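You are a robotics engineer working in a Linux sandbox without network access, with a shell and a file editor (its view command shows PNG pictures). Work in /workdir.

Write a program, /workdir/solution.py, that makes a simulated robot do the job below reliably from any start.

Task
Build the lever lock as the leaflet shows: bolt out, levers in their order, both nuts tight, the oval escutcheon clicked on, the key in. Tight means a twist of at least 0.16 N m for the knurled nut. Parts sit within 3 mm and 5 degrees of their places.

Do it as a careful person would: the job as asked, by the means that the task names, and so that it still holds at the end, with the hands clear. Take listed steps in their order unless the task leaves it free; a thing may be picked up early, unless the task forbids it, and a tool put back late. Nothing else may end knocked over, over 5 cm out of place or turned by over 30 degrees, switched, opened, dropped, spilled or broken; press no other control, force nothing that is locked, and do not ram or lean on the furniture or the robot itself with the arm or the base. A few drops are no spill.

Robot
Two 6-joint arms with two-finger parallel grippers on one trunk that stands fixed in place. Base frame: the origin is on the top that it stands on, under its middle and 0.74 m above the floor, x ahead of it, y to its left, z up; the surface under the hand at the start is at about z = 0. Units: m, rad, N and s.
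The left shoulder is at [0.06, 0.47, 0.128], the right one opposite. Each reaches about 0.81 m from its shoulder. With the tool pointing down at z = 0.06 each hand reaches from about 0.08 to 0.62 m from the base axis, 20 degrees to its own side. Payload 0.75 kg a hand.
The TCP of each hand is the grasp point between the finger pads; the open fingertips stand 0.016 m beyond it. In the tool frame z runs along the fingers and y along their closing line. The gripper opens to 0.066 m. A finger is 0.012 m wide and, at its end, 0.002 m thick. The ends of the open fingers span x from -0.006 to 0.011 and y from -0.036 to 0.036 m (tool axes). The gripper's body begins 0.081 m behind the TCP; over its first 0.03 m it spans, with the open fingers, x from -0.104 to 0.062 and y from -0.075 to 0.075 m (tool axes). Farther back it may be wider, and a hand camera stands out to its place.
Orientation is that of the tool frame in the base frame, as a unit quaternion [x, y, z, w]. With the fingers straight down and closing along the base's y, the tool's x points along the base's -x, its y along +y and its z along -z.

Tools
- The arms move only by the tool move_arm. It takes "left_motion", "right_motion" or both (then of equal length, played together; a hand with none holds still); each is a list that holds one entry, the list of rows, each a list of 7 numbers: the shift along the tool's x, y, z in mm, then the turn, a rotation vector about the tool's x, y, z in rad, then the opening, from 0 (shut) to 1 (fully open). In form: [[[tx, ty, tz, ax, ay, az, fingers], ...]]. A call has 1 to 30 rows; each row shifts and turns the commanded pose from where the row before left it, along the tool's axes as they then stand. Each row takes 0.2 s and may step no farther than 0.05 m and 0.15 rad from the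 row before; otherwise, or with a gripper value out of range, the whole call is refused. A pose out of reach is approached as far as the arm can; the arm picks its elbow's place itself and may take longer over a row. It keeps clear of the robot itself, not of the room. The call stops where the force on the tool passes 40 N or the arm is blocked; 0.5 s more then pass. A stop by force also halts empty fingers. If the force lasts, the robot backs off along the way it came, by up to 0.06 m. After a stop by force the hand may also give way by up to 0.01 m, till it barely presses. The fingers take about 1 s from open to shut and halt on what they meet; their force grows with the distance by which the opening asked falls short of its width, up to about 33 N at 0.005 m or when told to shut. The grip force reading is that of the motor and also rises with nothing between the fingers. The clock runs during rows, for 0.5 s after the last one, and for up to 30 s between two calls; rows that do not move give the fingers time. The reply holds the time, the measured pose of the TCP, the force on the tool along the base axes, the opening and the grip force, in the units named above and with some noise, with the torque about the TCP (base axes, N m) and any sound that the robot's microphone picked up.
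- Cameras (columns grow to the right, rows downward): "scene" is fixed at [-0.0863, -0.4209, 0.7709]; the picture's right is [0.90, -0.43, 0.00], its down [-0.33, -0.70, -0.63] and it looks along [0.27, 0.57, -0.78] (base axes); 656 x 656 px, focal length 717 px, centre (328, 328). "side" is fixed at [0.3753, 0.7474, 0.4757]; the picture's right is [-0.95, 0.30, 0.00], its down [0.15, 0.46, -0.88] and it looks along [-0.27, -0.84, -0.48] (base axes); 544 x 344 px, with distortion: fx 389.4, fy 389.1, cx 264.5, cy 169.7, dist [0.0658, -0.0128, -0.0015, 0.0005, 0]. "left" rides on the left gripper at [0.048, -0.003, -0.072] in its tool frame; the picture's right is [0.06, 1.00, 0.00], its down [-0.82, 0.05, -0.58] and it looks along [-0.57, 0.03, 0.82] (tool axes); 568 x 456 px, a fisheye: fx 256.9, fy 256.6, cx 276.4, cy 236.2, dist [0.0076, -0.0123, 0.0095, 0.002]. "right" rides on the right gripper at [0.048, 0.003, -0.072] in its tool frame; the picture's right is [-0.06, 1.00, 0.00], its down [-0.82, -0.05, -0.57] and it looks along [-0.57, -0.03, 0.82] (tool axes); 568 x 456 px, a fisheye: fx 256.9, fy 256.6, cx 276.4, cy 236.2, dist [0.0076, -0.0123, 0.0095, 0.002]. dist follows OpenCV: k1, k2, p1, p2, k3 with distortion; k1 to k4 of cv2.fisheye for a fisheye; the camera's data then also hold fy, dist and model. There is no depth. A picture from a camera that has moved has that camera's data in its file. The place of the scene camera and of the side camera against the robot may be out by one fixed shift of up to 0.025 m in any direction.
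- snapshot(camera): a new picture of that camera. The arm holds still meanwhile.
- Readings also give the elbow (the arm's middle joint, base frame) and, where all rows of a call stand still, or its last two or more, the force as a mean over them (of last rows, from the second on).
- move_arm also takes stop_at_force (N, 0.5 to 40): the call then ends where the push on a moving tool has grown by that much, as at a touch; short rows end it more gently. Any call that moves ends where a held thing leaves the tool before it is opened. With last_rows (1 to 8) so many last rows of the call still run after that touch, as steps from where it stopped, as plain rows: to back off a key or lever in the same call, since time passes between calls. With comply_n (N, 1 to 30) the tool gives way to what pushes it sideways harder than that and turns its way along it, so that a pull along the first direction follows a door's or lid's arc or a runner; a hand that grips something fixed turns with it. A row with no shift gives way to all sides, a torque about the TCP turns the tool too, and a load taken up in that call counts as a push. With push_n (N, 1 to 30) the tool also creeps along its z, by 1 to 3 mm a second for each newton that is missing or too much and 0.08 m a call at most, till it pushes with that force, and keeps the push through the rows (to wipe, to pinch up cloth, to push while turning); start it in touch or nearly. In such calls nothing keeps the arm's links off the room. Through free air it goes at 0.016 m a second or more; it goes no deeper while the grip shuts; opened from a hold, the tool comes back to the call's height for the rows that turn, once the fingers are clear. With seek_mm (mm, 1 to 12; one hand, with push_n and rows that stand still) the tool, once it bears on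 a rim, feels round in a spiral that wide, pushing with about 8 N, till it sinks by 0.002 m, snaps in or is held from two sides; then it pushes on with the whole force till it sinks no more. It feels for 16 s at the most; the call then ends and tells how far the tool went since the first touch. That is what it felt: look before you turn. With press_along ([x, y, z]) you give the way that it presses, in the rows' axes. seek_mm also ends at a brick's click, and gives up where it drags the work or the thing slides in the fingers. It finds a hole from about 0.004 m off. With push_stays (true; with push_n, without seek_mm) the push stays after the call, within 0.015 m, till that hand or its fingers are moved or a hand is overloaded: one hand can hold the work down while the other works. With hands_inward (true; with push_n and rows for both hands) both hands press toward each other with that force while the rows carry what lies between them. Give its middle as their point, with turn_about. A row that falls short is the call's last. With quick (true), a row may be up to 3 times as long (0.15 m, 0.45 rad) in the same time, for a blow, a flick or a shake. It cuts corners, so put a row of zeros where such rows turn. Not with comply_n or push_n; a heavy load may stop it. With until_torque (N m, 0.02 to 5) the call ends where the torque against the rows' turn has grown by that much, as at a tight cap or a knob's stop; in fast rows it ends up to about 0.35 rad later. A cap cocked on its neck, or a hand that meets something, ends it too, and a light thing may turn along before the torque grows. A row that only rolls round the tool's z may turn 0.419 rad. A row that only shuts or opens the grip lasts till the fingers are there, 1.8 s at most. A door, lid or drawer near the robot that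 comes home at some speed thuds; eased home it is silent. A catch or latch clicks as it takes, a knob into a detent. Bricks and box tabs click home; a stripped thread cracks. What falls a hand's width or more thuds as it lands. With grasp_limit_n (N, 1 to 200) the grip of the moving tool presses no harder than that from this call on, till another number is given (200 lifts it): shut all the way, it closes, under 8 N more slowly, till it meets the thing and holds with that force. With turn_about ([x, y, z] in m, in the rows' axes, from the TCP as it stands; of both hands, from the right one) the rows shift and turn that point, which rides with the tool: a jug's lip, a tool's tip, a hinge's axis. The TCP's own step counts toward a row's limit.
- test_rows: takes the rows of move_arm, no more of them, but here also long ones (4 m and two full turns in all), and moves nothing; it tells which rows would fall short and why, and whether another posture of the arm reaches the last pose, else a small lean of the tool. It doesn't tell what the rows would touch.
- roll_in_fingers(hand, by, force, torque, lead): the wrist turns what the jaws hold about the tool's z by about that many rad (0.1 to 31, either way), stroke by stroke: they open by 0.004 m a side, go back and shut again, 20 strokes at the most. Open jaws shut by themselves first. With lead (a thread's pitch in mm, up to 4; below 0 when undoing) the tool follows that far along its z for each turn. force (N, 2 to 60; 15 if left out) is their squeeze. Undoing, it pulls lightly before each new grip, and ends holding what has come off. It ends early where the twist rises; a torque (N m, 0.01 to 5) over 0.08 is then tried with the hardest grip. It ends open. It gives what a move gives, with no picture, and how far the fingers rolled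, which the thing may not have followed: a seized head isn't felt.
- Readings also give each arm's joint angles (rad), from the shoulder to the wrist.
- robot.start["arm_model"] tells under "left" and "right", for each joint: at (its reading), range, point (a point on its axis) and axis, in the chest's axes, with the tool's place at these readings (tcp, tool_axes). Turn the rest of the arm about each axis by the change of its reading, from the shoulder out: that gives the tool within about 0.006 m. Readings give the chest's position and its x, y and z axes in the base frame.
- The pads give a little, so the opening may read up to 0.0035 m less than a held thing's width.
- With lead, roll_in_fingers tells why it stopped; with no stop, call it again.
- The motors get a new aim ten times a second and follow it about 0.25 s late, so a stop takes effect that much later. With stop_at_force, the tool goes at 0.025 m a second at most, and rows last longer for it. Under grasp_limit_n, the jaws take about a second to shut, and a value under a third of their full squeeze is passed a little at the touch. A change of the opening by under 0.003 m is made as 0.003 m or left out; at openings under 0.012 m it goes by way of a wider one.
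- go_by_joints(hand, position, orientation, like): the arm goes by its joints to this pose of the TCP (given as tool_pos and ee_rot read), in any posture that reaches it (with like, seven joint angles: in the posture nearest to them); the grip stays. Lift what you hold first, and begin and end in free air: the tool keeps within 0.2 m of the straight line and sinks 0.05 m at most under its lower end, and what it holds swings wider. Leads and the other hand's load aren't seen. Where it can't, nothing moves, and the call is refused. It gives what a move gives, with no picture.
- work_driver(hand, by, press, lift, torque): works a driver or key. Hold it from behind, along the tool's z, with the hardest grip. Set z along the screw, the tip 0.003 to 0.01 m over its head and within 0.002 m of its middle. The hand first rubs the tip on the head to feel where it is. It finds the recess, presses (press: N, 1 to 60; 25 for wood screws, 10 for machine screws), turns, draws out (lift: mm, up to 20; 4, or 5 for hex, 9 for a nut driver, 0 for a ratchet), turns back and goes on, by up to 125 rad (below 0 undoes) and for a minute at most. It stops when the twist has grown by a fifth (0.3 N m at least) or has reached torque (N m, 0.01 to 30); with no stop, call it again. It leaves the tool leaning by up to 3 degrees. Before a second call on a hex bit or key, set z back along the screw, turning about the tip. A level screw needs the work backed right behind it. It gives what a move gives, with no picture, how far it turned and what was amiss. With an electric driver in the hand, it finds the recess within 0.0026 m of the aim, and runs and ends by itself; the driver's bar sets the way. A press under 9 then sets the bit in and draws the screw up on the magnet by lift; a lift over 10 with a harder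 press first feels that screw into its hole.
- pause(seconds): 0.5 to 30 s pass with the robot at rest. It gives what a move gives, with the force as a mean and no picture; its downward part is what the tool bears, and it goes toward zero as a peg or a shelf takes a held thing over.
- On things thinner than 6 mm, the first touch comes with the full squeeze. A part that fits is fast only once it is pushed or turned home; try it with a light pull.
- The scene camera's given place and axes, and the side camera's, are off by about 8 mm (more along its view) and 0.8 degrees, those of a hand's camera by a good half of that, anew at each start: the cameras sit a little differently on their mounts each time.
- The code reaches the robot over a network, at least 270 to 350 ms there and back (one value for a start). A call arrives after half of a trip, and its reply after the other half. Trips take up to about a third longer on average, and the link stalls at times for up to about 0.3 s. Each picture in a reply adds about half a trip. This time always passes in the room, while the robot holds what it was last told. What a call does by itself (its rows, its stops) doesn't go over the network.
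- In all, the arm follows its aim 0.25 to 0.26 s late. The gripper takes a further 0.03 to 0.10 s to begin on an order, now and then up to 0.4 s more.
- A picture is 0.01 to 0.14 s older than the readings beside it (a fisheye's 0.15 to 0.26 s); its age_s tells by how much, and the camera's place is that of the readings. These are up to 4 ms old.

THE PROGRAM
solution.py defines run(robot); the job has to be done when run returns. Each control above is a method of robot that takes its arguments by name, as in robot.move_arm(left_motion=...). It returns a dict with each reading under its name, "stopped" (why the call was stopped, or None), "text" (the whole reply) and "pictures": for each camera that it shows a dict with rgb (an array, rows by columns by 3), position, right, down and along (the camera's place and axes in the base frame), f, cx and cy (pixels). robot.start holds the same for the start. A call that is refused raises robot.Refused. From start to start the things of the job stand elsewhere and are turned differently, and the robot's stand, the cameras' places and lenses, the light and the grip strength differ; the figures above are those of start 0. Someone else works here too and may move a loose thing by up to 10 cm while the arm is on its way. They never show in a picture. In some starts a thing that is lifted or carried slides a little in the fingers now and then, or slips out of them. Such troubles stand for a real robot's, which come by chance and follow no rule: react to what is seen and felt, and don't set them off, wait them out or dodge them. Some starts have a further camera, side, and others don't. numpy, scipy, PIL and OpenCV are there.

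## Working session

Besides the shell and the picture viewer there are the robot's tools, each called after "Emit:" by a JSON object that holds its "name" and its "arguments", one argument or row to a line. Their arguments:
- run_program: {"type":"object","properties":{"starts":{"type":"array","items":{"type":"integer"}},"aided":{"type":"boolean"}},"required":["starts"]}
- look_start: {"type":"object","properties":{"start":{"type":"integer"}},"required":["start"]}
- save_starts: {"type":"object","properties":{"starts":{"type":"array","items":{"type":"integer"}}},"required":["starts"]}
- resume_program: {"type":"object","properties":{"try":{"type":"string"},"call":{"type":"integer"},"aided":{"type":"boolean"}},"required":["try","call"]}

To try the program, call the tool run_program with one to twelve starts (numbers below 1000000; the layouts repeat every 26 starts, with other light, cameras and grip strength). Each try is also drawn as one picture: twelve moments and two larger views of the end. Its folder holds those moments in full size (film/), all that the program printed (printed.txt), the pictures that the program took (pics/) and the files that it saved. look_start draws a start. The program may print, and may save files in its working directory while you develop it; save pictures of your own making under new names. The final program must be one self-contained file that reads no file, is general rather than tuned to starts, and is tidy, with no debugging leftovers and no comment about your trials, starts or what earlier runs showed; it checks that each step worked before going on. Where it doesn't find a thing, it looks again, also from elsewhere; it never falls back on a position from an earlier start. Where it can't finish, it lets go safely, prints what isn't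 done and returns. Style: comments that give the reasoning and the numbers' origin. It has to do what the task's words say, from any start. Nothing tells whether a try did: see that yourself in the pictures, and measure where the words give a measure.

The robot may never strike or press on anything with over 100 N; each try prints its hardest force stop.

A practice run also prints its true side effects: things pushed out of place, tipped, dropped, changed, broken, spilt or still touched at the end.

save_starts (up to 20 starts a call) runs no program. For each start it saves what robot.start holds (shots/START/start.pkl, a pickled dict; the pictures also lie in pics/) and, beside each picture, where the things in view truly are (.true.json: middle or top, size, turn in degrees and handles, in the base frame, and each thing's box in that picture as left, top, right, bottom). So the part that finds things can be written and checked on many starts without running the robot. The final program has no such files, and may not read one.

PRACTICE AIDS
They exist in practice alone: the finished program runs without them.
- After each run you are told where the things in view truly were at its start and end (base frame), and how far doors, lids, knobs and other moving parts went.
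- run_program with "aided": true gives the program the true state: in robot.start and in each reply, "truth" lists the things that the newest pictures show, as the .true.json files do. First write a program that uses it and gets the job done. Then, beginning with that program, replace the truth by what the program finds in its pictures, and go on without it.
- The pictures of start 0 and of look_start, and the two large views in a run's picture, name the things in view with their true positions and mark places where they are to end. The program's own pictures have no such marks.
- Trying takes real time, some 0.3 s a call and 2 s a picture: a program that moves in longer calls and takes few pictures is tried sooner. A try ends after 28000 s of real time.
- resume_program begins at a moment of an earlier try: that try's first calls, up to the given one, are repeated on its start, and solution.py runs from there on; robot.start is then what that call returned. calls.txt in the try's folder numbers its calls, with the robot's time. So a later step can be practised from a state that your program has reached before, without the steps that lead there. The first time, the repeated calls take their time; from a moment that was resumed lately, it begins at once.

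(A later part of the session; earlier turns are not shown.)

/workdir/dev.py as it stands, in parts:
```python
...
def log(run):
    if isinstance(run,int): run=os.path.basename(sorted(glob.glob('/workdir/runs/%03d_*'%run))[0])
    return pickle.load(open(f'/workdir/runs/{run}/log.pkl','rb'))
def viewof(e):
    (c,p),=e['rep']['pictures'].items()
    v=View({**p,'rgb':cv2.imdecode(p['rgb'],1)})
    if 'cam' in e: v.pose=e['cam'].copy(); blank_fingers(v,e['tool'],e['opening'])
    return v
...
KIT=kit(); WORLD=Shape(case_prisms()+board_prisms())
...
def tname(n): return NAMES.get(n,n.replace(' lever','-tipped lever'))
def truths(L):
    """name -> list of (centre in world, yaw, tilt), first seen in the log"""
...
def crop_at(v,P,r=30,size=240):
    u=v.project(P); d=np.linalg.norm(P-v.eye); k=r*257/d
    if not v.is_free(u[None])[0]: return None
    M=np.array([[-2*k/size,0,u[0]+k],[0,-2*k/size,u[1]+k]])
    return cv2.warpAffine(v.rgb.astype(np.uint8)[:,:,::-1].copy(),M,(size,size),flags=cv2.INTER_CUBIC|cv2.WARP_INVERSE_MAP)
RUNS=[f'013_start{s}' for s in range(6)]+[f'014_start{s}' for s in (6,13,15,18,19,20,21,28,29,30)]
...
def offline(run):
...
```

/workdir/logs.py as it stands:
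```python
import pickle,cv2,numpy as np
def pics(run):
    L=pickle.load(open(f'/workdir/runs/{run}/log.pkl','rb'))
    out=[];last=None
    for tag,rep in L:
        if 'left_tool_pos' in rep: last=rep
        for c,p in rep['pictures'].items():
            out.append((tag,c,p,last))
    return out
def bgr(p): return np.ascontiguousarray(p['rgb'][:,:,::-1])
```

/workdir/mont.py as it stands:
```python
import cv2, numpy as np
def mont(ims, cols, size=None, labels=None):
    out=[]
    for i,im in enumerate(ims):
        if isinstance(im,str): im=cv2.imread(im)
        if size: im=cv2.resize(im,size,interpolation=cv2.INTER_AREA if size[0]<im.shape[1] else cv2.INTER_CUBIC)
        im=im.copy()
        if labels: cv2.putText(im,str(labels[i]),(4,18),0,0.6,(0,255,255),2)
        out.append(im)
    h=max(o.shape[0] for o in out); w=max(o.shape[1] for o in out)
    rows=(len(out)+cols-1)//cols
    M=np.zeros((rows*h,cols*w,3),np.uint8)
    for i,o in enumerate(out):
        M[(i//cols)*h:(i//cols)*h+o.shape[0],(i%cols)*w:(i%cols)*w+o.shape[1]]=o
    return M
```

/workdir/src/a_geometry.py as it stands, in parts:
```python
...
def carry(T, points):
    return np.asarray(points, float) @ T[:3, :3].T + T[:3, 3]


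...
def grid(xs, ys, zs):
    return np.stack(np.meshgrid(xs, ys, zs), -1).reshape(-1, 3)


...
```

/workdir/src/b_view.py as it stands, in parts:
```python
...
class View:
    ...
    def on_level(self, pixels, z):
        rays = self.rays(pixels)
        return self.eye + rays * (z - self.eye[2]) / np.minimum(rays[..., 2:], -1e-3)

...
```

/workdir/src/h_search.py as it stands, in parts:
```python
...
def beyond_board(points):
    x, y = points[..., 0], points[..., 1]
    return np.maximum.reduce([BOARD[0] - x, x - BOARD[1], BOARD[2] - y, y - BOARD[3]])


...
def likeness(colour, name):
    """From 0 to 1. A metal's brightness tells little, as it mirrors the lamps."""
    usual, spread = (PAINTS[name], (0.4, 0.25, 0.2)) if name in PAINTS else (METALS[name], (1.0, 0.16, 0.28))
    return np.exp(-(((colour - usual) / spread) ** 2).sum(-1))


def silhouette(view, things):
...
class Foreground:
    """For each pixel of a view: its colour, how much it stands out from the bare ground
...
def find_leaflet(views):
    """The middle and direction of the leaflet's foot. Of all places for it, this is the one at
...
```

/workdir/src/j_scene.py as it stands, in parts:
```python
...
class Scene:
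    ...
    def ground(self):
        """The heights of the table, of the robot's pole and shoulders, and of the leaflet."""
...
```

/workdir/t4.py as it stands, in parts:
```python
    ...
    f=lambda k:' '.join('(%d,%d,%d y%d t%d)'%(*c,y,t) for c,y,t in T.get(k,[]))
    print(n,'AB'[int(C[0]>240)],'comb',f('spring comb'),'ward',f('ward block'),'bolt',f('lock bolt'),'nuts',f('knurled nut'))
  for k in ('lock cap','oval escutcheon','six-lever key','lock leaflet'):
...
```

```bash
cd /workdir && for d in runs/014_* runs/015_*; do echo $d $(stat -c %y $d/calls.txt | cut -c12-19) $(cat $d/printed.txt | tail -1) $(tail -1 $d/calls.txt | cut -c1-60); done; grep -c snapshot runs/015_start11/calls.txt; grep TEXT runs/015_start11/notes.txt | cut -c1-900 | tail -8
```

```text
runs/014_start10 00:00:00 calls 11 secs 37 11 27.9 s snapshot
runs/014_start13 00:00:00 calls 30 secs 104 30 80.2 s snapshot
runs/014_start14 00:00:00 calls 9 secs 24 9 23.0 s snapshot
runs/014_start15 00:00:00 calls 31 secs 99 31 77.9 s snapshot
runs/014_start18 00:00:00 calls 31 secs 98 31 83.0 s snapshot
runs/014_start19 00:00:00 calls 31 secs 102 31 82.1 s snapshot
runs/014_start20 00:00:00 calls 31 secs 102 31 81.1 s snapshot
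runs/014_start21 00:00:00 calls 31 secs 109 31 82.5 s snapshot
runs/014_start28 00:00:00 calls 30 secs 103 30 80.4 s snapshot
runs/014_start29 00:00:00 calls 31 secs 100 31 82.4 s snapshot
runs/014_start30 00:00:00 calls 30 secs 98 30 83.0 s snapshot
runs/014_start6 00:00:00 calls 32 secs 106 32 85.5 s snapshot
runs/015_start11 00:00:00 calls 260 secs 1059 260 767.3 s move_arm
runs/015_start12 00:00:00 calls 254 secs 1093 254 784.4 s move_arm
runs/015_start9 00:00:00 calls 230 secs 917 230 703.5 s move_arm
66
[88] TEXT time_s: 262.9 | left_tool_pos: [0.2533, 0.1316, 0.065] | left_ee_rot: [0.961, 0.277, 0.0, -0.005] | left_wrist_force: [-0.3, 0.8, -1.2] | left_mean force: [-0.63, 0.93, -0.34] | left_torque: [0.0, -0.08, 0.04] | left_opening: 0.0347 | left_finger_force: 0.1 | left_joint angles: [1.052, 0.234, 0.0, 1.827, -0.002, 1.093, -1.525] | left_elbow: [0.123, 0.3589, 0.4061] | right_tool_pos: [0.3162, -0.4266, 0.1958] | right_ee_rot: [0.006, 0.999, 0.031, -0.009] | right_wrist_force: [-0.6, -0.2, 0.4] | right_mean force: [-0.1, -0.06, 0.1] | right_torque: [0.01, -0.01, 0.04] | right_opening: 0.0659 | right_finger_force: 0.0 | right_joint angles: [0.119, -0.314, 0.0, 2.007, 0.063, 1.459, 0.126] | right_elbow: [0.0241, -0.4742, 0.4319] | che
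[90] TEXT time_s: 291.8 | left_tool_pos: [0.252, 0.132, 0.0629] | left_ee_rot: [0.957, 0.29, -0.002, -0.004] | left_wrist_force: [-0.5, -0.6, 0.0] | left_mean force: [-0.4, 0.37, -0.5] | left_torque: [-0.05, -0.06, 0.0] | left_opening: 0.0347 | left_finger_force: 0.0 | left_joint angles: [1.054, 0.232, 0.0, 1.838, 0.002, 1.08, -1.503] | left_elbow: [0.123, 0.3589, 0.4061] | right_tool_pos: [0.3162, -0.4266, 0.1958] | right_ee_rot: [0.006, 0.999, 0.031, -0.009] | right_wrist_force: [-0.6, 0.0, -0.1] | right_mean force: [0.22, -0.01, -0.09] | right_torque: [-0.02, -0.01, -0.01] | right_opening: 0.0659 | right_finger_force: 0.1 | right_joint angles: [0.119, -0.314, 0.0, 2.007, 0.063, 1.459, 0.124] | right_elbow: [0.0241, -0.4742, 0.4319] | c
[92] TEXT time_s: 341.6 | left_tool_pos: [0.2514, 0.1318, 0.061] | left_ee_rot: [0.83, 0.558, -0.003, -0.004] | left_wrist_force: [-1.0, 0.4, -0.3] | left_mean force: [-0.39, 0.27, -0.55] | left_torque: [-0.01, -0.06, 0.03] | left_opening: 0.0347 | left_finger_force: 0.1 | left_joint angles: [1.052, 0.234, 0.0, 1.841, 0.009, 1.073, -0.911] | left_elbow: [0.123, 0.3589, 0.4061] | right_tool_pos: [0.3162, -0.4266, 0.1958] | right_ee_rot: [0.006, 0.999, 0.031, -0.009] | right_wrist_force: [-0.1, 0.1, 0.0] | right_mean force: [-0.07, 0.07, -0.06] | right_torque: [0.04, 0.03, 0.02] | right_opening: 0.0659 | right_finger_force: 0.1 | right_joint angles: [0.119, -0.314, 0.0, 2.007, 0.063, 1.459, 0.124] | right_elbow: [0.0241, -0.4742, 0.4319] | 
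[94] TEXT time_s: 400.8 | left_tool_pos: [0.2518, 0.132, 0.0568] | left_ee_rot: [0.359, 0.933, -0.005, -0.007] | left_wrist_force: [0.7, 0.5, -0.5] | left_mean force: [-0.18, 0.32, -0.05] | left_torque: [0.01, -0.04, -0.08] | left_opening: 0.0343 | left_finger_force: 0.0 | left_joint angles: [1.045, 0.239, 0.0, 1.85, 0.019, 1.058, 0.302] | left_elbow: [0.1249, 0.3581, 0.4051] | right_tool_pos: [0.3162, -0.4266, 0.1958] | right_ee_rot: [0.006, 0.999, 0.031, -0.009] | right_wrist_force: [0.5, 0.2, -0.1] | right_mean force: [-0.03, -0.05, 0.01] | right_torque: [0.0, -0.02, 0.0] | right_opening: 0.0659 | right_finger_force: 0.1 | right_joint angles: [0.119, -0.314, 0.0, 2.007, 0.063, 1.459, 0.124] | right_elbow: [0.0241, -0.4742, 0.4319] | ch
[150] TEXT time_s: 514.6 | left_tool_pos: [0.1992, 0.0876, 0.0668] | left_ee_rot: [-0.005, 1.0, -0.008, -0.003] | left_wrist_force: [0.4, 0.3, 9.4] | left_mean force: [-0.31, 0.61, 6.69] | left_torque: [0.11, -0.02, -0.02] | left_opening: 0.0199 | left_finger_force: 1.6 | left_joint angles: [1.216, 0.267, 0.0, 1.773, 0.012, 1.089, 1.22] | left_elbow: [0.1071, 0.3421, 0.402] | right_tool_pos: [0.3162, -0.4266, 0.1958] | right_ee_rot: [0.006, 0.999, 0.031, -0.009] | right_wrist_force: [0.1, 0.6, -0.1] | right_mean force: [0.1, -0.01, -0.01] | right_torque: [0.01, 0.02, 0.02] | right_opening: 0.0659 | right_finger_force: 0.0 | right_joint angles: [0.119, -0.314, 0.0, 2.007, 0.063, 1.459, 0.124] | right_elbow: [0.0241, -0.4742, 0.4319] | left 
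[151] TEXT time_s: 517.0 | left_tool_pos: [0.1992, 0.0875, 0.0666] | left_ee_rot: [-0.005, 1.0, -0.011, -0.003] | left_wrist_force: [-0.8, 3.0, 12.4] | left_mean force: [-0.57, 1.9, 12.3] | left_torque: [0.26, 0.09, 0.01] | left_opening: 0.0199 | left_finger_force: 2.3 | left_joint angles: [1.216, 0.264, 0.0, 1.775, 0.014, 1.084, 1.22] | left_elbow: [0.1069, 0.343, 0.4019] | right_tool_pos: [0.3162, -0.4266, 0.1958] | right_ee_rot: [0.006, 0.999, 0.031, -0.009] | right_wrist_force: [-0.4, 0.5, -0.2] | right_mean force: [0.13, -0.23, 0.1] | right_torque: [-0.02, 0.02, -0.02] | right_opening: 0.0659 | right_finger_force: 0.1 | right_joint angles: [0.119, -0.314, 0.0, 2.007, 0.063, 1.459, 0.124] | right_elbow: [0.0241, -0.4742, 0.4319] | left
[152] TEXT time_s: 519.5 | left_tool_pos: [0.1992, 0.0873, 0.0666] | left_ee_rot: [-0.005, 1.0, -0.013, -0.002] | left_wrist_force: [-2.2, 4.3, 18.7] | left_mean force: [-1.83, 4.97, 17.92] | left_torque: [0.37, 0.14, 0.01] | left_opening: 0.0203 | left_finger_force: 2.7 | left_joint angles: [1.216, 0.262, 0.0, 1.78, 0.014, 1.077, 1.22] | left_elbow: [0.1069, 0.343, 0.4019] | right_tool_pos: [0.3162, -0.4266, 0.1958] | right_ee_rot: [0.006, 0.999, 0.031, -0.009] | right_wrist_force: [-0.2, 0.2, 0.2] | right_mean force: [0.14, 0.09, -0.02] | right_torque: [-0.01, -0.01, -0.01] | right_opening: 0.0659 | right_finger_force: 0.0 | right_joint angles: [0.119, -0.314, 0.0, 2.007, 0.063, 1.459, 0.124] | right_elbow: [0.0241, -0.4742, 0.4319] | le
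[153] TEXT time_s: 522.0 | left_tool_pos: [0.1994, 0.0872, 0.0667] | left_ee_rot: [-0.005, 1.0, -0.015, -0.001] | left_wrist_force: [-3.7, 7.2, 24.4] | left_mean force: [-2.98, 7.42, 23.98] | left_torque: [0.52, 0.19, 0.0] | left_opening: 0.0207 | left_finger_force: 4.3 | left_joint angles: [1.216, 0.26, 0.0, 1.782, 0.014, 1.072, 1.22] | left_elbow: [0.1071, 0.344, 0.4031] | right_tool_pos: [0.3162, -0.4266, 0.1958] | right_ee_rot: [0.006, 0.999, 0.031, -0.009] | right_wrist_force: [-0.5, 0.3, 0.0] | right_mean force: [0.08, 0.17, -0.15] | right_torque: [0.0, 0.0, -0.03] | right_opening: 0.0659 | right_finger_force: 0.1 | right_joint angles: [0.119, -0.314, 0.0, 2.007, 0.063, 1.459, 0.124] | right_elbow: [0.0241, -0.4742, 0.4319] | left jo
```

```bash
cd /workdir && sed -n '/===== cap/,/===== esc/p' runs/015_start12/notes.txt | grep -v TEXT | cut -c1-190 | head -150
```

```text
[9] ===== cap
[9] take left 6.9 [ -19.65    7.9    21.   -180.      0.      0.  ] 53.8 None 0.1s
[11] move 196.1 miss [ 2.43 -0.45 -1.91] 0.73deg F [-0.2, 0.6, 0.6] open 53.9
[12]   world 0.73 n456 jump [-0.7  -0.56  0.7   0.18  0.45 -0.22]
[12]   cap 0.73 n452 d [ 0.4   0.28  1.91 -0.16  0.22  0.22] seat [  -4.6  -149.72  -22.59   -0.16    0.22    0.22] | err [0.4 0.3 1.9] yaw 0.2 tilt 0.3/0
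[13] move 28.5 miss [ 1.21  1.68 -0.19] 0.29deg F [0.1, 0.0, 0.1] open 53.9
[14] move 2.1 miss [ 0.04  1.28 -1.12] 0.48deg F [-1.2, 1.9, 0.0] open 53.9
[15] move 1.7 miss [-0.56  0.27 -0.96] 0.29deg F [0.5, 0.4, -0.3] open 53.9
[16]   world 0.69 n248 jump [ 0.03 -0.13  0.29  0.08  0.14  0.05]
[16]   cap 0.71 n423 d [-0.07  0.04 -0.08  0.1  -0.09  0.01] seat [  -4.68 -149.68  -22.66   -0.05    0.13    0.23] | err [0.3 0.3 1.8] yaw 0.2 tilt 0.1/0
[17] move 10.9 miss [ 0.84 -0.22  0.21] 0.20deg F [0.1, 1.4, -0.1] open 53.9
[18] move 0.9 miss [ 0.74 -0.32  0.11] 0.20deg F [0.3, -0.6, 0.6] open 53.9
[19] move 0.8 miss [ 0.53  0.28 -0.86] 0.20deg F [-0.3, -0.4, 0.4] open 53.9
[20] move 1.0 miss [-0.18 -0.74 -0.51] 0.25deg F [1.8, -2.2, 0.8] open 53.9
[21] move 0.9 miss [-0.39 -0.04 -1.19] 0.22deg F [0.3, -3.2, 0.1] open 53.9
[22] grip 0 -> 39.2 33.1
[23] move 21.3 miss [-0.86  1.69 -8.39] 1.11deg F [-0.4, 0.0, -2.8] open 39.2
[24]   world 0.72 n269 jump [-0.33  0.27 -0.05 -0.    0.07  0.08]
[24]   cap 0.72 n384 d [ 0.26  0.43 -0.1   0.07 -0.05 -0.01] seat [  -5.01 -147.96  -10.07    0.98    0.34    0.15] | err [ 0.  -0.1  1.4] yaw 0.1 tilt 1.0/1
[25] move 151.4 miss [-1.36  2.86  0.26] 0.59deg F [-0.6, 0.6, -2.6] open 39.2
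[26]   world 0.61 n37 jump [ 0.45  0.    0.4  -0.02  0.05  0.01]
[26]   cap 0.72 n386 d [ 0.01  0.   -0.11 -0.04 -0.15  0.03] seat [-1.08  2.72 19.62 -0.36  0.31 -0.07] | err [-0.   0.8  1.1] yaw -0.1 tilt 0.5/1
[27] move 5.6 miss [ 0.1  -1.46  1.91] 0.69deg F [0.2, -0.1, -1.7] open 39.2
[28] move 2.4 miss [-0.62 -1.67  1.09] 0.24deg F [0.3, -0.9, -1.7] open 39.2
[29] move 2.1 miss [-0.43  0.44  0.07] 0.26deg F [0.1, 0.3, -3.1] open 39.2
[30] move 0.6 miss [-0.11 -0.76  0.11] 0.30deg F [0.2, -1.8, -1.0] open 39.2
[31] move 0.8 miss [-1.06  0.52  0.69] 0.37deg F [-2.0, 1.5, -3.5] open 39.2
[32]   world 0.66 n37 jump [ 0.07 -0.13 -0.11 -0.03  0.02 -0.02]
[32]   cap 0.72 n384 d [-0.    0.    0.07  0.03  0.13 -0.01] seat [-1.03  0.79 15.77  0.25  0.32  0.17] | err [0.  0.8 1.3] yaw 0.2 tilt 0.4/0
[33] move 1.5 miss [ 0.17 -1.04  0.43] 0.19deg F [0.2, 0.6, -2.8] open 39.2
[34] move 1.1 miss [ 1.27 -1.23 -0.11] 0.43deg F [0.8, -0.6, -2.6] open 39.2
[35] move 1.8 miss [-0.42  0.37 -0.32] 0.21deg F [0.2, 0.5, -4.2] open 39.2
[36] move 0.6 miss [ 0.1  -1.13  0.52] 0.27deg F [0.3, -0.7, -1.5] open 39.2
[37] move 1.2 miss [-1.09  2.35 -0.84] 0.60deg F [-0.9, 0.4, -2.7] open 39.2
[38]   world 0.65 n39 jump [ 0.25  0.07 -0.04 -0.02  0.03 -0.01]
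[38]   cap 0.72 n384 d [ 0.    0.    0.01 -0.    0.02  0.01] seat [-0.92  2.5  14.03  0.34  0.38  0.3 ] | err [0.1 0.5 1.5] yaw 0.3 tilt 0.5/1
[39] move 2.6 miss [-0.96 -1.02  1.24] 0.21deg F [-0.2, -1.3, -3.2] open 39.2
[40] move 1.9 miss [ 1.77 -1.69  1.04] 0.57deg F [1.0, -2.6, -2.1] open 39.2
[41] move 2.7 miss [ 0.49  1.69 -0.02] 0.33deg F [-0.9, 0.6, -1.4] open 39.2
[42] move 1.8 miss [ 0.51 -0.31  0.09] 0.56deg F [-0.7, 1.8, -2.0] open 39.2
[43] move 0.6 miss [ 0.24 -1.1   0.19] 0.22deg F [1.1, -1.0, -2.3] open 39.2
[44]   world 0.58 n34 jump [-0.01 -0.02  0.02  0.    0.    0.  ]
[44]   cap 0.72 n384 d [ 0.   -0.   -0.01  0.01  0.01 -0.  ] seat [ 0.26 -1.14 15.23 -0.19 -0.08  0.02] | err [ 0.3 -0.1  1.7] yaw 0.0 tilt 0.2/0
[45] move 1.1 miss [-0.39  0.22 -1.5 ] 0.18deg F [-0.6, -0.3, -3.1] open 39.2
[46] move 1.6 miss [-0.69  0.71 -0.05] 0.28deg F [-0.5, 1.8, -1.8] open 39.2
[47] move 1.0 miss [ 0.03 -1.19  1.28] 0.17deg F [0.8, -0.8, -1.9] open 39.2
[48] move 1.7 miss [ 0.08  1.11 -0.43] 0.32deg F [0.1, 0.5, -2.8] open 39.2
[49] move 1.2 miss [ 1.02 -1.28 -0.76] 0.43deg F [1.5, -1.8, -1.5] open 39.2
[50]   world 0.58 n33 jump [ 0.12  0.01 -0.02 -0.    0.01  0.02]
[50]   cap 0.71 n384 d [-0.01  0.   -0.   -0.    0.   -0.  ] seat [ 1.24 -1.36 14.39 -0.34 -0.25  0.13] | err [0.2 0.7 1.9] yaw 0.1 tilt 0.4/0
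[51] move 9.4 miss [-0.8  -0.47  1.56] 0.32deg F [0.5, -1.6, -2.2] open 39.2
[52]   world 0.70 n39 jump [ 0.12 -0.18 -0.01  0.01 -0.01 -0.04]
[52]   cap 0.71 n383 d [ 0.11  0.03  0.17  0.07 -0.49  0.07] seat [-0.64 -0.35  6.69  0.1  -0.38 -0.19] | err [ 0.3 -0.4  1.2] yaw -0.2 tilt 0.4/0
[54] move 3.2 miss [-0.94  0.72  1.99] 0.44deg F [0.4, -1.2, -2.3] open 39.2
[55]   world 0.61 n40 jump [ 0.27  0.17 -0.14 -0.04  0.04  0.02]
[55]   cap 0.71 n383 d [-0.01 -0.    0.    0.01  0.    0.01] seat [-0.76  0.55  5.54 -0.16  0.33  0.2 ] | err [ 0.3 -0.4  2. ] yaw 0.2 tilt 0.4/0
[56] move 5.7 miss [-0.65  0.96  2.01] 0.37deg F [0.7, 0.6, -2.1] open 39.2
[57]   world 0.63 n55 jump [ 0.03  0.05 -0.08 -0.02  0.   -0.01]
[57]   cap 0.70 n383 d [-0.    0.01 -0.02 -0.01  0.   -0.  ] seat [-0.72  1.    1.95  0.23  0.27 -0.04] | err [ 0.3 -0.   1.4] yaw -0.0 tilt 0.4/0
[59] move 3.7 miss [-0.01 -0.75  2.09] 0.31deg F [-0.7, -2.2, -2.2] open 39.2
[60]   world 0.60 n39 jump [-0.02 -0.11  0.01  0.02 -0.    0.  ]
[60]   cap 0.71 n383 d [ 0.01 -0.01  0.03 -0.    0.   -0.  ] seat [ 0.02 -0.62  0.64 -0.17 -0.03  0.25] | err [0.  0.4 2.1] yaw 0.2 tilt 0.2/0
[61] grip 40.8 -> 41.1 0.1
[62] move 35.0 miss [-0.7  -0.15  1.28] 0.32deg F [-0.2, -0.2, -0.8] open 41.1
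[63] grip 66.0 -> 66.0 0.1
[64]   world 0.79 n119 jump [-0.45  0.08  0.1   0.05 -0.01  0.18]
[64]   cap 0.71 n453 d [-0.33 -0.11  0.34 -0.05  0.06  0.04] seat [-0.33 -0.11  0.34 -0.05  0.06  0.04] | err [-0.3 -0.1  1.8] yaw 0.0 tilt 0.1/0
[64] ===== nut
[64] take right 0.5 [  0.    0.   22.5   0.  180.   -0. ] 39.4 [  -5. -105.    0.    0.    0.    0.] 13.2s
[66] move 322.9 miss [ 1.06 -0.64 -0.91] 1.11deg F [0.8, 0.1, 0.2] open 66.0
[69] move 318.5 miss [-2.63 -3.   -4.32] 1.21deg F [-0.7, 0.4, -1.0] open 38.9
[70]   world 0.63 n232 jump [ 0.85  2.06 -0.51 -0.02  0.12  0.26]
[70]   nut 0.80 n89 d [ 1.48 -1.41  1.57  0.01 -0.09  0.41] seat [  74.16 -317.12  -24.43   -0.13   -0.03 -161.59] | err [-1.8  0.9  1.6] yaw -149.6 tilt 0.1/0
[71] move 28.2 miss [1.26 0.95 0.8 ] 0.49deg F [1.0, 1.3, -0.6] open 38.9
[72] move 1.8 miss [-0.19 -1.5  -0.47] 0.39deg F [0.3, -0.2, 0.2] open 38.9
[73] move 1.6 miss [0.45 0.83 0.18] 0.25deg F [1.1, 0.3, -0.9] open 38.9
[74]   world 0.59 n171 jump [-0.18  0.37 -0.81 -0.01  0.02 -0.06]
[74]   nut 0.81 n86 d [-0.16 -0.21  1.23 -0.2  -1.68  0.3 ] seat [  74.24 -316.87  -23.19   -2.54   -0.13 -161.27] | err [-1.5  1.2  2.8] yaw -149.3 tilt 1.8/0
[75] move 11.8 miss [-3.01 -0.69 -0.84] 0.36deg F [-1.5, -1.5, 0.0] open 38.9
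[76] move 3.2 miss [ 0.16 -0.82 -0.74] 0.29deg F [-0.5, -0.6, -0.3] open 38.9
[77] move 1.1 miss [ 0.07  0.79 -0.82] 0.29deg F [-0.2, -0.2, 0.0] open 38.9
[78] move 1.1 miss [-1.03 -1.36 -0.54] 0.56deg F [-1.3, -0.3, -0.5] open 38.9
[79] move 1.8 miss [ 1.18  1.12 -0.22] 0.38deg F [1.3, 0.2, -0.2] open 38.9
[80] grip 0 -> 21.3 33.3
[81] move 20.2 miss [-0.38 -1.1  -2.4 ] 0.28deg F [-0.7, -1.3, -0.6] open 21.3
[82]   world 0.58 n200 jump [ 0.42 -0.14 -0.3   0.02  0.09  0.04]
[82]   nut 0.76 n56 d [ 0.47 -0.46  1.08  0.39 -0.5   0.03] seat [  72.3  -318.43   -4.09   -3.61   -1.32 -161.32] | err [-1.4  1.7  3.9] yaw -153.4 tilt 2.7/1
[85] move 205.0 miss [ 2.36  0.06 -0.2 ] 0.49deg F [0.5, 1.1, 0.8] open 21.1
[86]   nut 0.86 n55 d [ 0.06 -0.06 -0.28 -0.52  0.4  -0.  ] seat [ -43.4  -153.93  -14.46   -0.63   -0.08    0.04] | err [-1.4  0.1  5.5] yaw -155.0 tilt 0.6/3
[87] move 8.0 miss [ 1.81 -0.89  1.06] 0.30deg F [0.1, 0.3, 0.7] open 21.1
[88] move 2.3 miss [ 1.78 -0.59  1.04] 0.31deg F [0.1, -1.6, 2.4] open 21.1
[89] move 2.1 miss [0.67 0.08 1.3 ] 0.31deg F [-0.6, -0.6, 0.4] open 21.1
[90] move 1.5 miss [0.78 1.2  1.04] 0.13deg F [0.7, -0.2, 3.6] open 21.1
[91] move 1.8 miss [0.75 1.39 1.01] 0.26deg F [0.2, 0.1, 3.8] open 21.1
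[92] move 6.2 miss [0.82 2.01 6.08] 0.80deg F [-0.6, -2.5, 4.0] open 21.1
[93] grip 33.4 -> 33.2 0.0
[94] move 35.0 miss [ 1.   -0.67 -4.17] 0.56deg F [-0.3, 1.2, 0.2] open 33.2
[95] grip 66.0 -> 66.0 0.1
[96]   world 0.44 n477 jump [-0.27 -1.22  0.6  -0.01  0.06  0.21]
[96]   nut 0.81 n87 d [ 2.41  0.58  2.31  0.22 -0.91  1.63] seat [ -43.59 -153.42  -23.69    0.22   -0.91    1.63] | err [ 0.3 -1.4  2.3] yaw -153.4 tilt 0.9/0
[96] take left 7.6 [ -0.   -0.   22.5  -0.  180.   -0. ] 39.4 None 0.7s
[98] move 480.0 miss [-1.9   0.41 -3.3 ] 1.38deg F [0.0, -0.1, 0.0] open 66.0
[100] move 425.3 miss [ 0.97  2.17 -4.87] 1.15deg F [0.3, 1.3, -0.3] open 38.9
[101]   world 0.68 n503 jump [ 0.1  -1.14 -0.26  0.27  0.21  0.11]
[101]   nut 0.78 n87 d [-0.6  -1.65 -1.05 -0.65 -0.44 -0.84] seat [ -43.93 -151.7   -24.74    0.45    0.67 -149.2 ] | err [0.  0.2 1.3] yaw 55.8 tilt 0.6/0
[102] move 29.5 miss [-0.84 -0.76 -0.56] 0.29deg F [0.0, 0.6, -0.4] open 38.9
[103]   world 0.66 n297 jump [-0.05  0.36  0.53 -0.03 -0.    0.01]
[103]   nut 0.82 n84 d [ 0.03 -0.32 -0.26 -0.49 -0.97 -0.14] seat [ -44.12 -151.43  -24.99   -0.99    0.96 -149.33] | err [-0.   0.5  1. ] yaw 55.7 tilt 1.0/0
[104] move 11.3 miss [-0.36  0.76 -0.95] 0.23deg F [0.1, 0.6, -0.1] open 38.9
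[105] move 1.3 miss [-0.03 -0.33  0.42] 0.17deg F [0.2, 0.4, -0.4] open 38.9
[106] grip 0 -> 21.3 32.9
[107] move 19.5 miss [-0.13  1.41 -3.03] 0.51deg F [0.6, -2.1, -0.7] open 21.3
[108]   world 0.67 n341 jump [-0.1   0.13  0.17 -0.    0.01  0.04]
[108]   nut 0.67 n56 d [ 1.85  0.42 -0.11  0.5   0.55  0.1 ] seat [ -46.04 -151.47   -8.82   -0.16    1.06 -149.17] | err [-0.   0.4  0.2] yaw 64.8 tilt 0.8/1
[109] move 160.8 miss [ 0.25 -0.96  0.19] 0.85deg F [2.6, -1.4, 0.3] open 21.3
[110]   world 0.53 n470 jump [ 0.71 -0.08 -1.14 -0.13  0.06 -0.32]
[110]   nut 0.84 n56 d [ 0.2   0.15 -0.18  0.49 -0.27  0.17] seat [   0.76   -1.13   19.17   -0.44   -1.96 -149.6 ] | err [-0.3  0.1  1.2] yaw 65.4 tilt 1.5/1
[111] move 6.2 miss [-0.64  0.78  2.53] 0.30deg F [-1.5, 0.5, -0.2] open 21.3
[112] move 2.7 miss [-0.24  0.18  0.94] 0.27deg F [0.0, -0.2, 0.0] open 21.1
[113] move 1.0 miss [-1.14 -0.33 -0.75] 0.43deg F [0.4, 0.0, -0.8] open 21.1
[114] move 1.4 miss [-0.95 -0.33 -1.11] 0.22deg F [0.9, -0.7, -0.3] open 21.1
[115] move 1.5 miss [-0.36  0.27 -0.61] 0.17deg F [0.7, -0.6, -0.4] open 21.1
[116]   world 0.48 n403 jump [ 0.18  0.67 -0.21 -0.09  0.1   0.06]
[116]   nut 0.86 n55 d [ 0.04  0.07 -0.01  0.11 -0.11  0.09] seat [   0.12   -0.35   12.57   -0.17   -0.31 -150.01] | err [0.1 0.7 1.6] yaw 66.0 tilt 0.3/1
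[117] move 4.6 miss [-0.85  0.77  0.6 ] 0.16deg F [-0.2, 0.1, -1.8] open 21.1
[118]   world 0.51 n374 jump [-0.15  0.19  0.09 -0.04  0.01  0.08]
[118]   nut 0.86 n55 d [-0.02  0.02  0.05  0.11  0.    0.17] seat [  -0.86    0.51    8.55    0.04   -0.15 -149.75] | err [0.1 0.5 1.5] yaw 65.2 tilt 0.1/1
[119] tool [   0.61    2.43   32.74   -0.27 -179.89    1.  ]
[120]   world 0.51 n457 jump [ 0.08 -0.03 -0.04 -0.03  0.04  0.  ]
[120]   nut 0.80 n81 d [-1.27  0.45 -2.54  0.16 -0.08  0.01] seat [   1.32    0.25    6.96   -0.04   -0.24 -149.99] | err [0.3 0.3 3. ] yaw -113.0 tilt 0.2/0
[120] [([0.303, 0.179, 0.049], -127.0, 0), ([0.296, -0.166, 0.019], -29.0, 0)]
[121] tool [ -0.85  -1.56  30.38  -2.6  179.56  -1.96]
[122]   world 0.54 n437 jump [-0.24  0.37 -0.21 -0.08  0.02  0.04]
[122]   nut 0.83 n81 d [-0.72 -0.18 -1.97 -0.36 -0.32  0.1 ] seat [   0.53    0.52    5.33   -0.54    0.36 -149.89] | err [ 0.6 -0.5  2.3] yaw -114.9 tilt 0.5/0
[122] [([0.302, 0.18, 0.048], -125.0, 0), ([0.296, -0.166, 0.019], -29.0, 0)]
[123] tool [ -1.01   0.39  31.56  -4.93 179.75  -1.74]
[124]   world 0.56 n431 jump [-0.01 -0.15  0.15  0.03  0.01  0.02]
[124]   nut 0.76 n81 d [-1.39  0.02 -2.52  0.28  0.57 -0.18] seat [   1.22    0.68    5.62    0.84   -0.17 -150.17] | err [1.1 0.7 3.6] yaw -116.2 tilt 0.6/0
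[124] [([0.302, 0.179, 0.047], -124.0, 0), ([0.296, -0.166, 0.019], -29.0, 0)]
[125] tool [  -1.63   -2.24   27.52   56.26 -170.95    2.08]
[126]   world 0.53 n416 jump [-0.1   0.02  0.14  0.06 -0.02 -0.3 ]
[126]   nut 0.74 n80 d [-0.2  -0.47 -1.66  0.91 -0.32  0.07] seat [  -0.06    0.51    2.45   -0.1    -1.3  -149.93] | err [-0.1 -0.4  1.4] yaw -103.9 tilt 1.0/0
[126] [([0.302, 0.18, 0.046], -136.0, 0), ([0.296, -0.166, 0.019], -29.0, 0)]
[127] STOPPED roll_in_fingers the twist at the wrist rose to the torque asked for
[127] tool [   0.69   -1.24   25.85  134.58 -118.31    1.16]
[128]   world 0.46 n395 jump [ 0.36 -0.2   0.21  0.02  0.09  0.11]
[128]   nut 0.72 n82 d [ 0.79 -0.33 -1.47 -1.32 -0.49  0.17] seat [  -0.85   -0.11    0.89   -1.1     1.56 -149.82] | err [ 0.3 -0.2  1.9] yaw 150.2 tilt 1.4/0
[128] [([0.301, 0.179, 0.044], -30.0, 0), ([0.296, -0.166, 0.019], -29.0, 0)]
[129] move 35.0 miss [ 0.85 -0.37 -3.04] 0.24deg F [1.6, -1.8, 0.2] open 54.1
[130] grip 66.0 -> 66.0 0.1
```

```bash
cd /workdir && cat > t5.py <<'EOF'
from dev import *
ims=[]
for r in RUNS:
    L=log(r); T=truths(L)
    for e in L:
        if e.get('close')==0:
            v=viewof(e); c,y,t=T['spring comb'][0]
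            im=crop_at(v,c,30,320)
            if im is None: continue
            im=np.clip((im/255.)**0.7*255,0,255).astype(np.uint8)
            cv2.putText(im,f'{r[9:]} t{t} y{y:.0f}',(3,14),0,.5,(0,255,255)); ims.append(im)
cv2.imwrite('v/a.png',mont(ims,4)); print(len(ims))
EOF
python3 t5.py
```

```text
10
```

View /workdir/v/a.png

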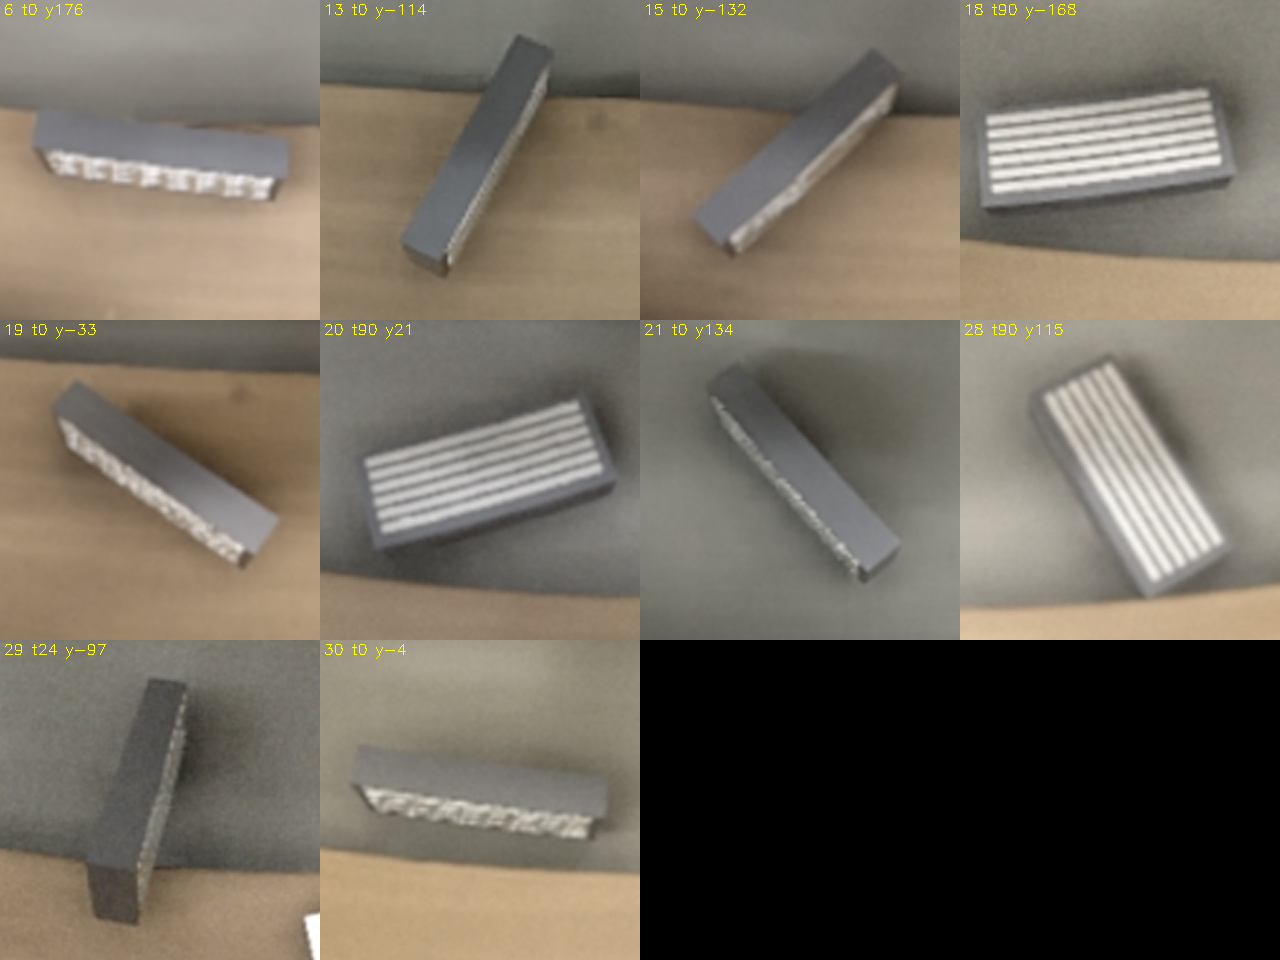

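```bash
cd /workdir && cat > t5.py <<'EOF'
from dev import *
from multiprocessing import Pool
cv2.setNumThreads(1)
def one(r):
    sc,V,T=offline(r); S=[v for e,v in V if 'close' not in e]; sc.leaflet=find_leaflet(S); g=sc.ground()
    P=pickle.load(open(f'v/found_{r}.pkl','rb')); F=[Foreground(v,g) for e,v in V]; out=[]
    for i,(p,Tp) in enumerate(zip(KIT,P)):
        m=carry(Tp,p.shape.middle); d=min(np.linalg.norm(t[0]-m) for t in T[tname(p.name)]) if tname(p.name) in T else 99
        for kind in (0,1):
            c=[]
            for (e,v),f in zip(V,F):
                if ('close' in e)!=kind or np.linalg.norm((v.eye-m)[:2])>170: continue
                s=(silhouette(v,[(p.shape,Tp)])>0)&f.open
                s=cv2.erode(s.astype(np.uint8),np.ones((3,3)))>0
                c+=list(f.colour[s])
            if len(c)>20: out.append((p.name,r[9:],kind,d,np.median(c,0),np.mean(likeness(np.array(c),p.colour))))
    return out
if __name__=='__main__':
    with Pool(2) as Pl: R=sum(Pl.map(one,RUNS),[])
    pickle.dump(R,open('v/col.pkl','wb'))
    for o in R:
        if o[0]=='spring comb': print(o[1],o[2],'%.0f'%o[3],o[4],'%.2f'%o[5])
    for p in KIT[1:]:
        for k in (0,1):
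            c=np.array([np.r_[o[4],o[5]] for o in R if o[0]==p.name and o[3]<6 and o[2]==k])
            if len(c): print(p.name,k,len(c),c.mean(0),c.std(0),c.min(0))
EOF
OMP_NUM_THREADS=1 python3 t5.py
```

```text
multiprocessing.pool.RemoteTraceback: 
"""
Traceback (most recent call last):
  File "/workdir/t5.py", line 8, in one
    m=carry(Tp,p.shape.middle); d=min(np.linalg.norm(t[0]-m) for t in T[tname(p.name)]) if tname(p.name) in T else 99
  File "/workdir/src/a_geometry.py", line 33, in carry
    return np.asarray(points, float) @ T[:3, :3].T + T[:3, 3]
                                       ~^^^^^^^^
TypeError: 'NoneType' object is not subscriptable
"""

The above exception was the direct cause of the following exception:

Traceback (most recent call last):
  File "/workdir/t5.py", line 19, in <module>
    with Pool(2) as Pl: R=sum(Pl.map(one,RUNS),[])
                              ~~~~~~^^^^^^^^^^
TypeError: 'NoneType' object is not subscriptable
```

```bash
cd /workdir && sed -i 's/^        m=carry(Tp,p.shape.middle); d=/        if Tp is None: continue\n        m=carry(Tp,p.shape.middle); d=/' t5.py && OMP_NUM_THREADS=1 python3 t5.py; grep NONE v/det.txt
```

```text
0 0 155 [-0.48  0.11  0.11] 0.63
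1 0 1 [0.11 0.13 0.11] 0.72
2 0 1 [ 0.32  0.   -0.03] 0.62
3 0 2 [-0.55  0.12  0.1 ] 0.57
4 0 16 [-0.51  0.12  0.1 ] 0.64
5 0 1 [ 0.17  0.01 -0.02] 0.67
6 0 268 [-0.34  0.12  0.13] 0.65
6 1 268 [-0.26  0.14  0.14] 0.72
13 0 1 [-0.19  0.1   0.05] 0.76
13 1 1 [-0.2   0.2   0.17] 0.50
15 0 1 [-0.01  0.11  0.03] 0.64
15 1 1 [-0.18  0.12  0.07] 0.73
18 0 3 [ 0.31 -0.01 -0.06] 0.64
18 1 3 [ 0.18 -0.01 -0.06] 0.55
19 0 1 [0.01 0.15 0.1 ] 0.72
19 1 1 [-0.31  0.13  0.09] 0.73
20 0 1 [0.36 0.11 0.07] 0.69
20 1 1 [0.08 0.12 0.1 ] 0.78
21 0 1 [-0.58 -0.   -0.05] 0.47
21 1 1 [-0.28 -0.02 -0.08] 0.45
28 0 3 [ 0.24 -0.   -0.04] 0.64
28 1 3 [ 0.06  0.   -0.02] 0.65
29 0 0 [-0.57  0.13  0.1 ] 0.55
29 1 0 [-0.58  0.13  0.14] 0.52
30 0 16 [-0.6   0.01  0.02] 0.60
30 1 16 [-0.47  0.13  0.15] 0.64
ward block 0 15 [0.43 0.18 0.31 0.42] [0.25 0.06 0.19 0.19] [-0.11  0.11  0.05  0.19]
ward block 1 10 [-0.01  0.23  0.56  0.49] [0.1  0.08 0.11 0.26] [-0.18  0.11  0.38  0.22]
bolt 0 15 [0.33 0.08 0.1  0.32] [0.21 0.06 0.06 0.08] [-0.04 -0.03  0.01  0.11]
bolt 1 10 [0.27 0.07 0.07 0.31] [0.18 0.06 0.07 0.06] [ 0.05 -0.01 -0.05  0.2 ]
red lever 0 16 [0.31 0.22 0.11 0.13] [0.06 0.05 0.08 0.04] [ 0.18  0.11 -0.03  0.04]
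red lever 1 6 [0.32 0.36 0.2  0.26] [0.19 0.27 0.06 0.07] [0.07 0.02 0.14 0.15]
white lever 0 16 [0.54 0.14 0.16 0.58] [0.06 0.01 0.05 0.1 ] [0.39 0.12 0.09 0.41]
white lever 1 5 [0.38 0.16 0.33 0.3 ] [0.16 0.09 0.22 0.21] [ 0.11  0.01 -0.01  0.07]
blue lever 0 16 [0.12 0.03 0.06 0.39] [0.03 0.05 0.14 0.05] [ 0.06 -0.09 -0.23  0.33]
black lever 0 14 [-0.12  0.08  0.15  0.3 ] [0.11 0.05 0.11 0.02] [-0.3   0.02 -0.02  0.27]
black lever 1 4 [-0.15  0.15  0.18  0.34] [0.12 0.02 0.09 0.18] [-0.3   0.12  0.1   0.13]
green lever 0 16 [0.02 0.07 0.47 0.36] [0.07 0.08 0.05 0.07] [-0.13 -0.04  0.38  0.19]
green lever 1 3 [-0.18 -0.55  0.5   0.25] [0.15 0.04 0.05 0.13] [-0.39 -0.6   0.45  0.09]
purple lever 0 16 [0.23 0.28 0.2  0.33] [0.08 0.02 0.13 0.06] [0.15 0.25 0.05 0.24]
cap 0 15 [0.57 0.07 0.04 0.66] [0.08 0.07 0.08 0.08] [ 0.45 -0.02 -0.09  0.52]
cap 1 7 [0.44 0.13 0.11 0.54] [0.2  0.07 0.1  0.23] [ 0.11 -0.   -0.04  0.17]
nut 0 30 [0.14 0.11 0.35 0.55] [0.16 0.04 0.09 0.14] [-0.2  -0.01  0.14  0.34]
nut 1 19 [-0.14  0.18  0.53  0.55] [0.09 0.04 0.05 0.16] [-0.31  0.14  0.45  0.1 ]
nut 0 30 [0.14 0.11 0.35 0.55] [0.16 0.04 0.09 0.14] [-0.2  -0.01  0.14  0.34]
nut 1 19 [-0.14  0.18  0.53  0.55] [0.09 0.04 0.05 0.16] [-0.31  0.14  0.45  0.1 ]
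escutcheon 0 16 [0.56 0.1  0.06 0.55] [0.11 0.06 0.07 0.05] [ 0.35 -0.02 -0.07  0.47]
escutcheon 1 6 [0.6  0.11 0.09 0.53] [0.07 0.04 0.05 0.05] [ 0.47  0.02 -0.01  0.45]
```

```bash
cd /workdir && cat > t5.py <<'EOF'
from dev import *
from multiprocessing import Pool
cv2.setNumThreads(1)
def one(r):
    sc,V,T=offline(r); S=[v for e,v in V if 'close' not in e]; sc.leaflet=find_leaflet(S); g=sc.ground(); out=[]
    for e,v in V:
        f=Foreground(v,g); h,w=v.free.shape; px=grid(np.arange(w),np.arange(h),[0]).reshape(h,w,3)[...,:2]
        b=beyond_board(v.on_level(px,0)); light=np.log(v.smoothed+8); c=np.dstack([light.mean(2),light[...,0]-light[...,1],light[...,1]-light[...,2]])
        A=f.open&(b<-5); B=f.open&(b>15)
        if A.sum()>3000 and B.sum()>3000: out.append(np.r_[np.median(c[A],0),np.median(c[B],0),A.sum()/(A.sum()+B.sum())])
    o=np.array(out); return r[9:],np.median(o[:,:3]-o[:,3:6],0),(o[:,:3]-o[:,3:6]).std(0),np.median(o[:,3:6],0),o[:,3:6].std(0),np.round(o[:,6],1)
if __name__=='__main__':
    with Pool(2) as Pl:
        for o in Pl.map(one,RUNS): print(*o)
EOF
OMP_NUM_THREADS=1 python3 t5.py
```

```text
0 [-0.03  0.16  0.19] [0.1  0.   0.01] [4.84 0.01 0.05] [0.12 0.   0.02] [0.8 0.8 0.7 0.6 0.4 0.6 0.4 0.5 0.2 0.4 0.7]
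1 [-0.04  0.16  0.19] [0.07 0.   0.01] [4.77 0.03 0.09] [0.1  0.   0.01] [0.8 0.8 0.8 0.7 0.5 0.6 0.4 0.4 0.2 0.4 0.6]
2 [-0.07  0.14  0.17] [0.12 0.   0.01] [5.07 0.02 0.09] [0.18 0.   0.  ] [0.8 0.8 0.7 0.6 0.4 0.6 0.3 0.5 0.2 0.4 0.6]
3 [-0.03  0.15  0.18] [0.1  0.01 0.01] [4.91 0.01 0.07] [0.07 0.   0.01] [0.9 0.8 0.7 0.6 0.4 0.6 0.3 0.5 0.2 0.4 0.6]
4 [-0.02  0.14  0.17] [0.1  0.01 0.01] [5.06 0.03 0.05] [0.04 0.01 0.  ] [0.9 0.8 0.7 0.7 0.5 0.6 0.3 0.4 0.2 0.4 0.6]
5 [-0.03  0.14  0.17] [0.09 0.01 0.01] [5.22 0.   0.08] [0.13 0.01 0.01] [0.9 0.8 0.7 0.6 0.5 0.6 0.4 0.4 0.2 0.4 0.6]
6 [0.   0.14 0.17] [0.12 0.01 0.01] [5.1  0.   0.04] [0.07 0.01 0.01] [0.8 0.7 0.4 0.6 0.6 0.9 0.5 0.4 0.2 0.5 0.6 0.4 0.2]
13 [0.   0.16 0.19] [0.12 0.   0.01] [ 4.71 -0.06  0.05] [0.16 0.03 0.01] [0.8 0.7 0.5 0.6 0.8 0.4 0.4 0.4 0.2 0.5 0.7 0.5 0.3]
15 [-0.01  0.16  0.18] [0.11 0.01 0.01] [4.86 0.03 0.06] [0.11 0.   0.01] [0.9 0.7 0.4 0.6 0.8 0.6 0.3 0.5 0.2 0.5 0.6 0.5 0.4]
18 [-0.01  0.14  0.17] [0.1  0.   0.01] [5.06 0.05 0.12] [0.07 0.01 0.02] [0.9 0.7 0.5 0.6 0.5 0.7 0.3 0.4 0.2 0.5 0.4 0.7 0.3]
19 [-0.    0.14  0.17] [0.12 0.01 0.01] [5.02 0.03 0.11] [0.07 0.01 0.02] [0.9 0.7 0.6 0.7 0.9 0.3 0.4 0.2 0.5 0.4 0.6 0.4]
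20 [0.01 0.15 0.17] [0.08 0.01 0.01] [ 4.98 -0.01  0.04] [0.07 0.01 0.  ] [0.8 0.7 0.4 0.6 0.6 0.5 0.4 0.5 0.2 0.5 0.9 0.6 0.2]
21 [-0.    0.16  0.18] [0.11 0.   0.  ] [ 4.85 -0.05  0.04] [0.13 0.03 0.02] [0.8 0.7 0.4 0.6 0.3 0.4 0.4 0.5 0.2 0.5 0.4 0.3 0.2]
28 [0.01 0.13 0.17] [0.11 0.01 0.01] [5.13 0.03 0.1 ] [0.1  0.   0.01] [0.8 0.7 0.4 0.6 1.  0.3 0.5 0.2 0.5 0.5 0.8 0.5 0.4]
29 [0.05 0.16 0.18] [0.13 0.01 0.01] [4.91 0.01 0.06] [0.09 0.01 0.01] [0.9 0.7 0.4 0.6 0.6 0.8 0.3 0.5 0.2 0.5 0.7 0.5 0.3]
30 [0.02 0.14 0.17] [0.11 0.01 0.01] [5.02 0.05 0.14] [0.1  0.   0.01] [0.9 0.7 0.5 0.6 0.6 0.5 0.3 0.4 0.2 0.5 0.5 0.3 0.2]
```

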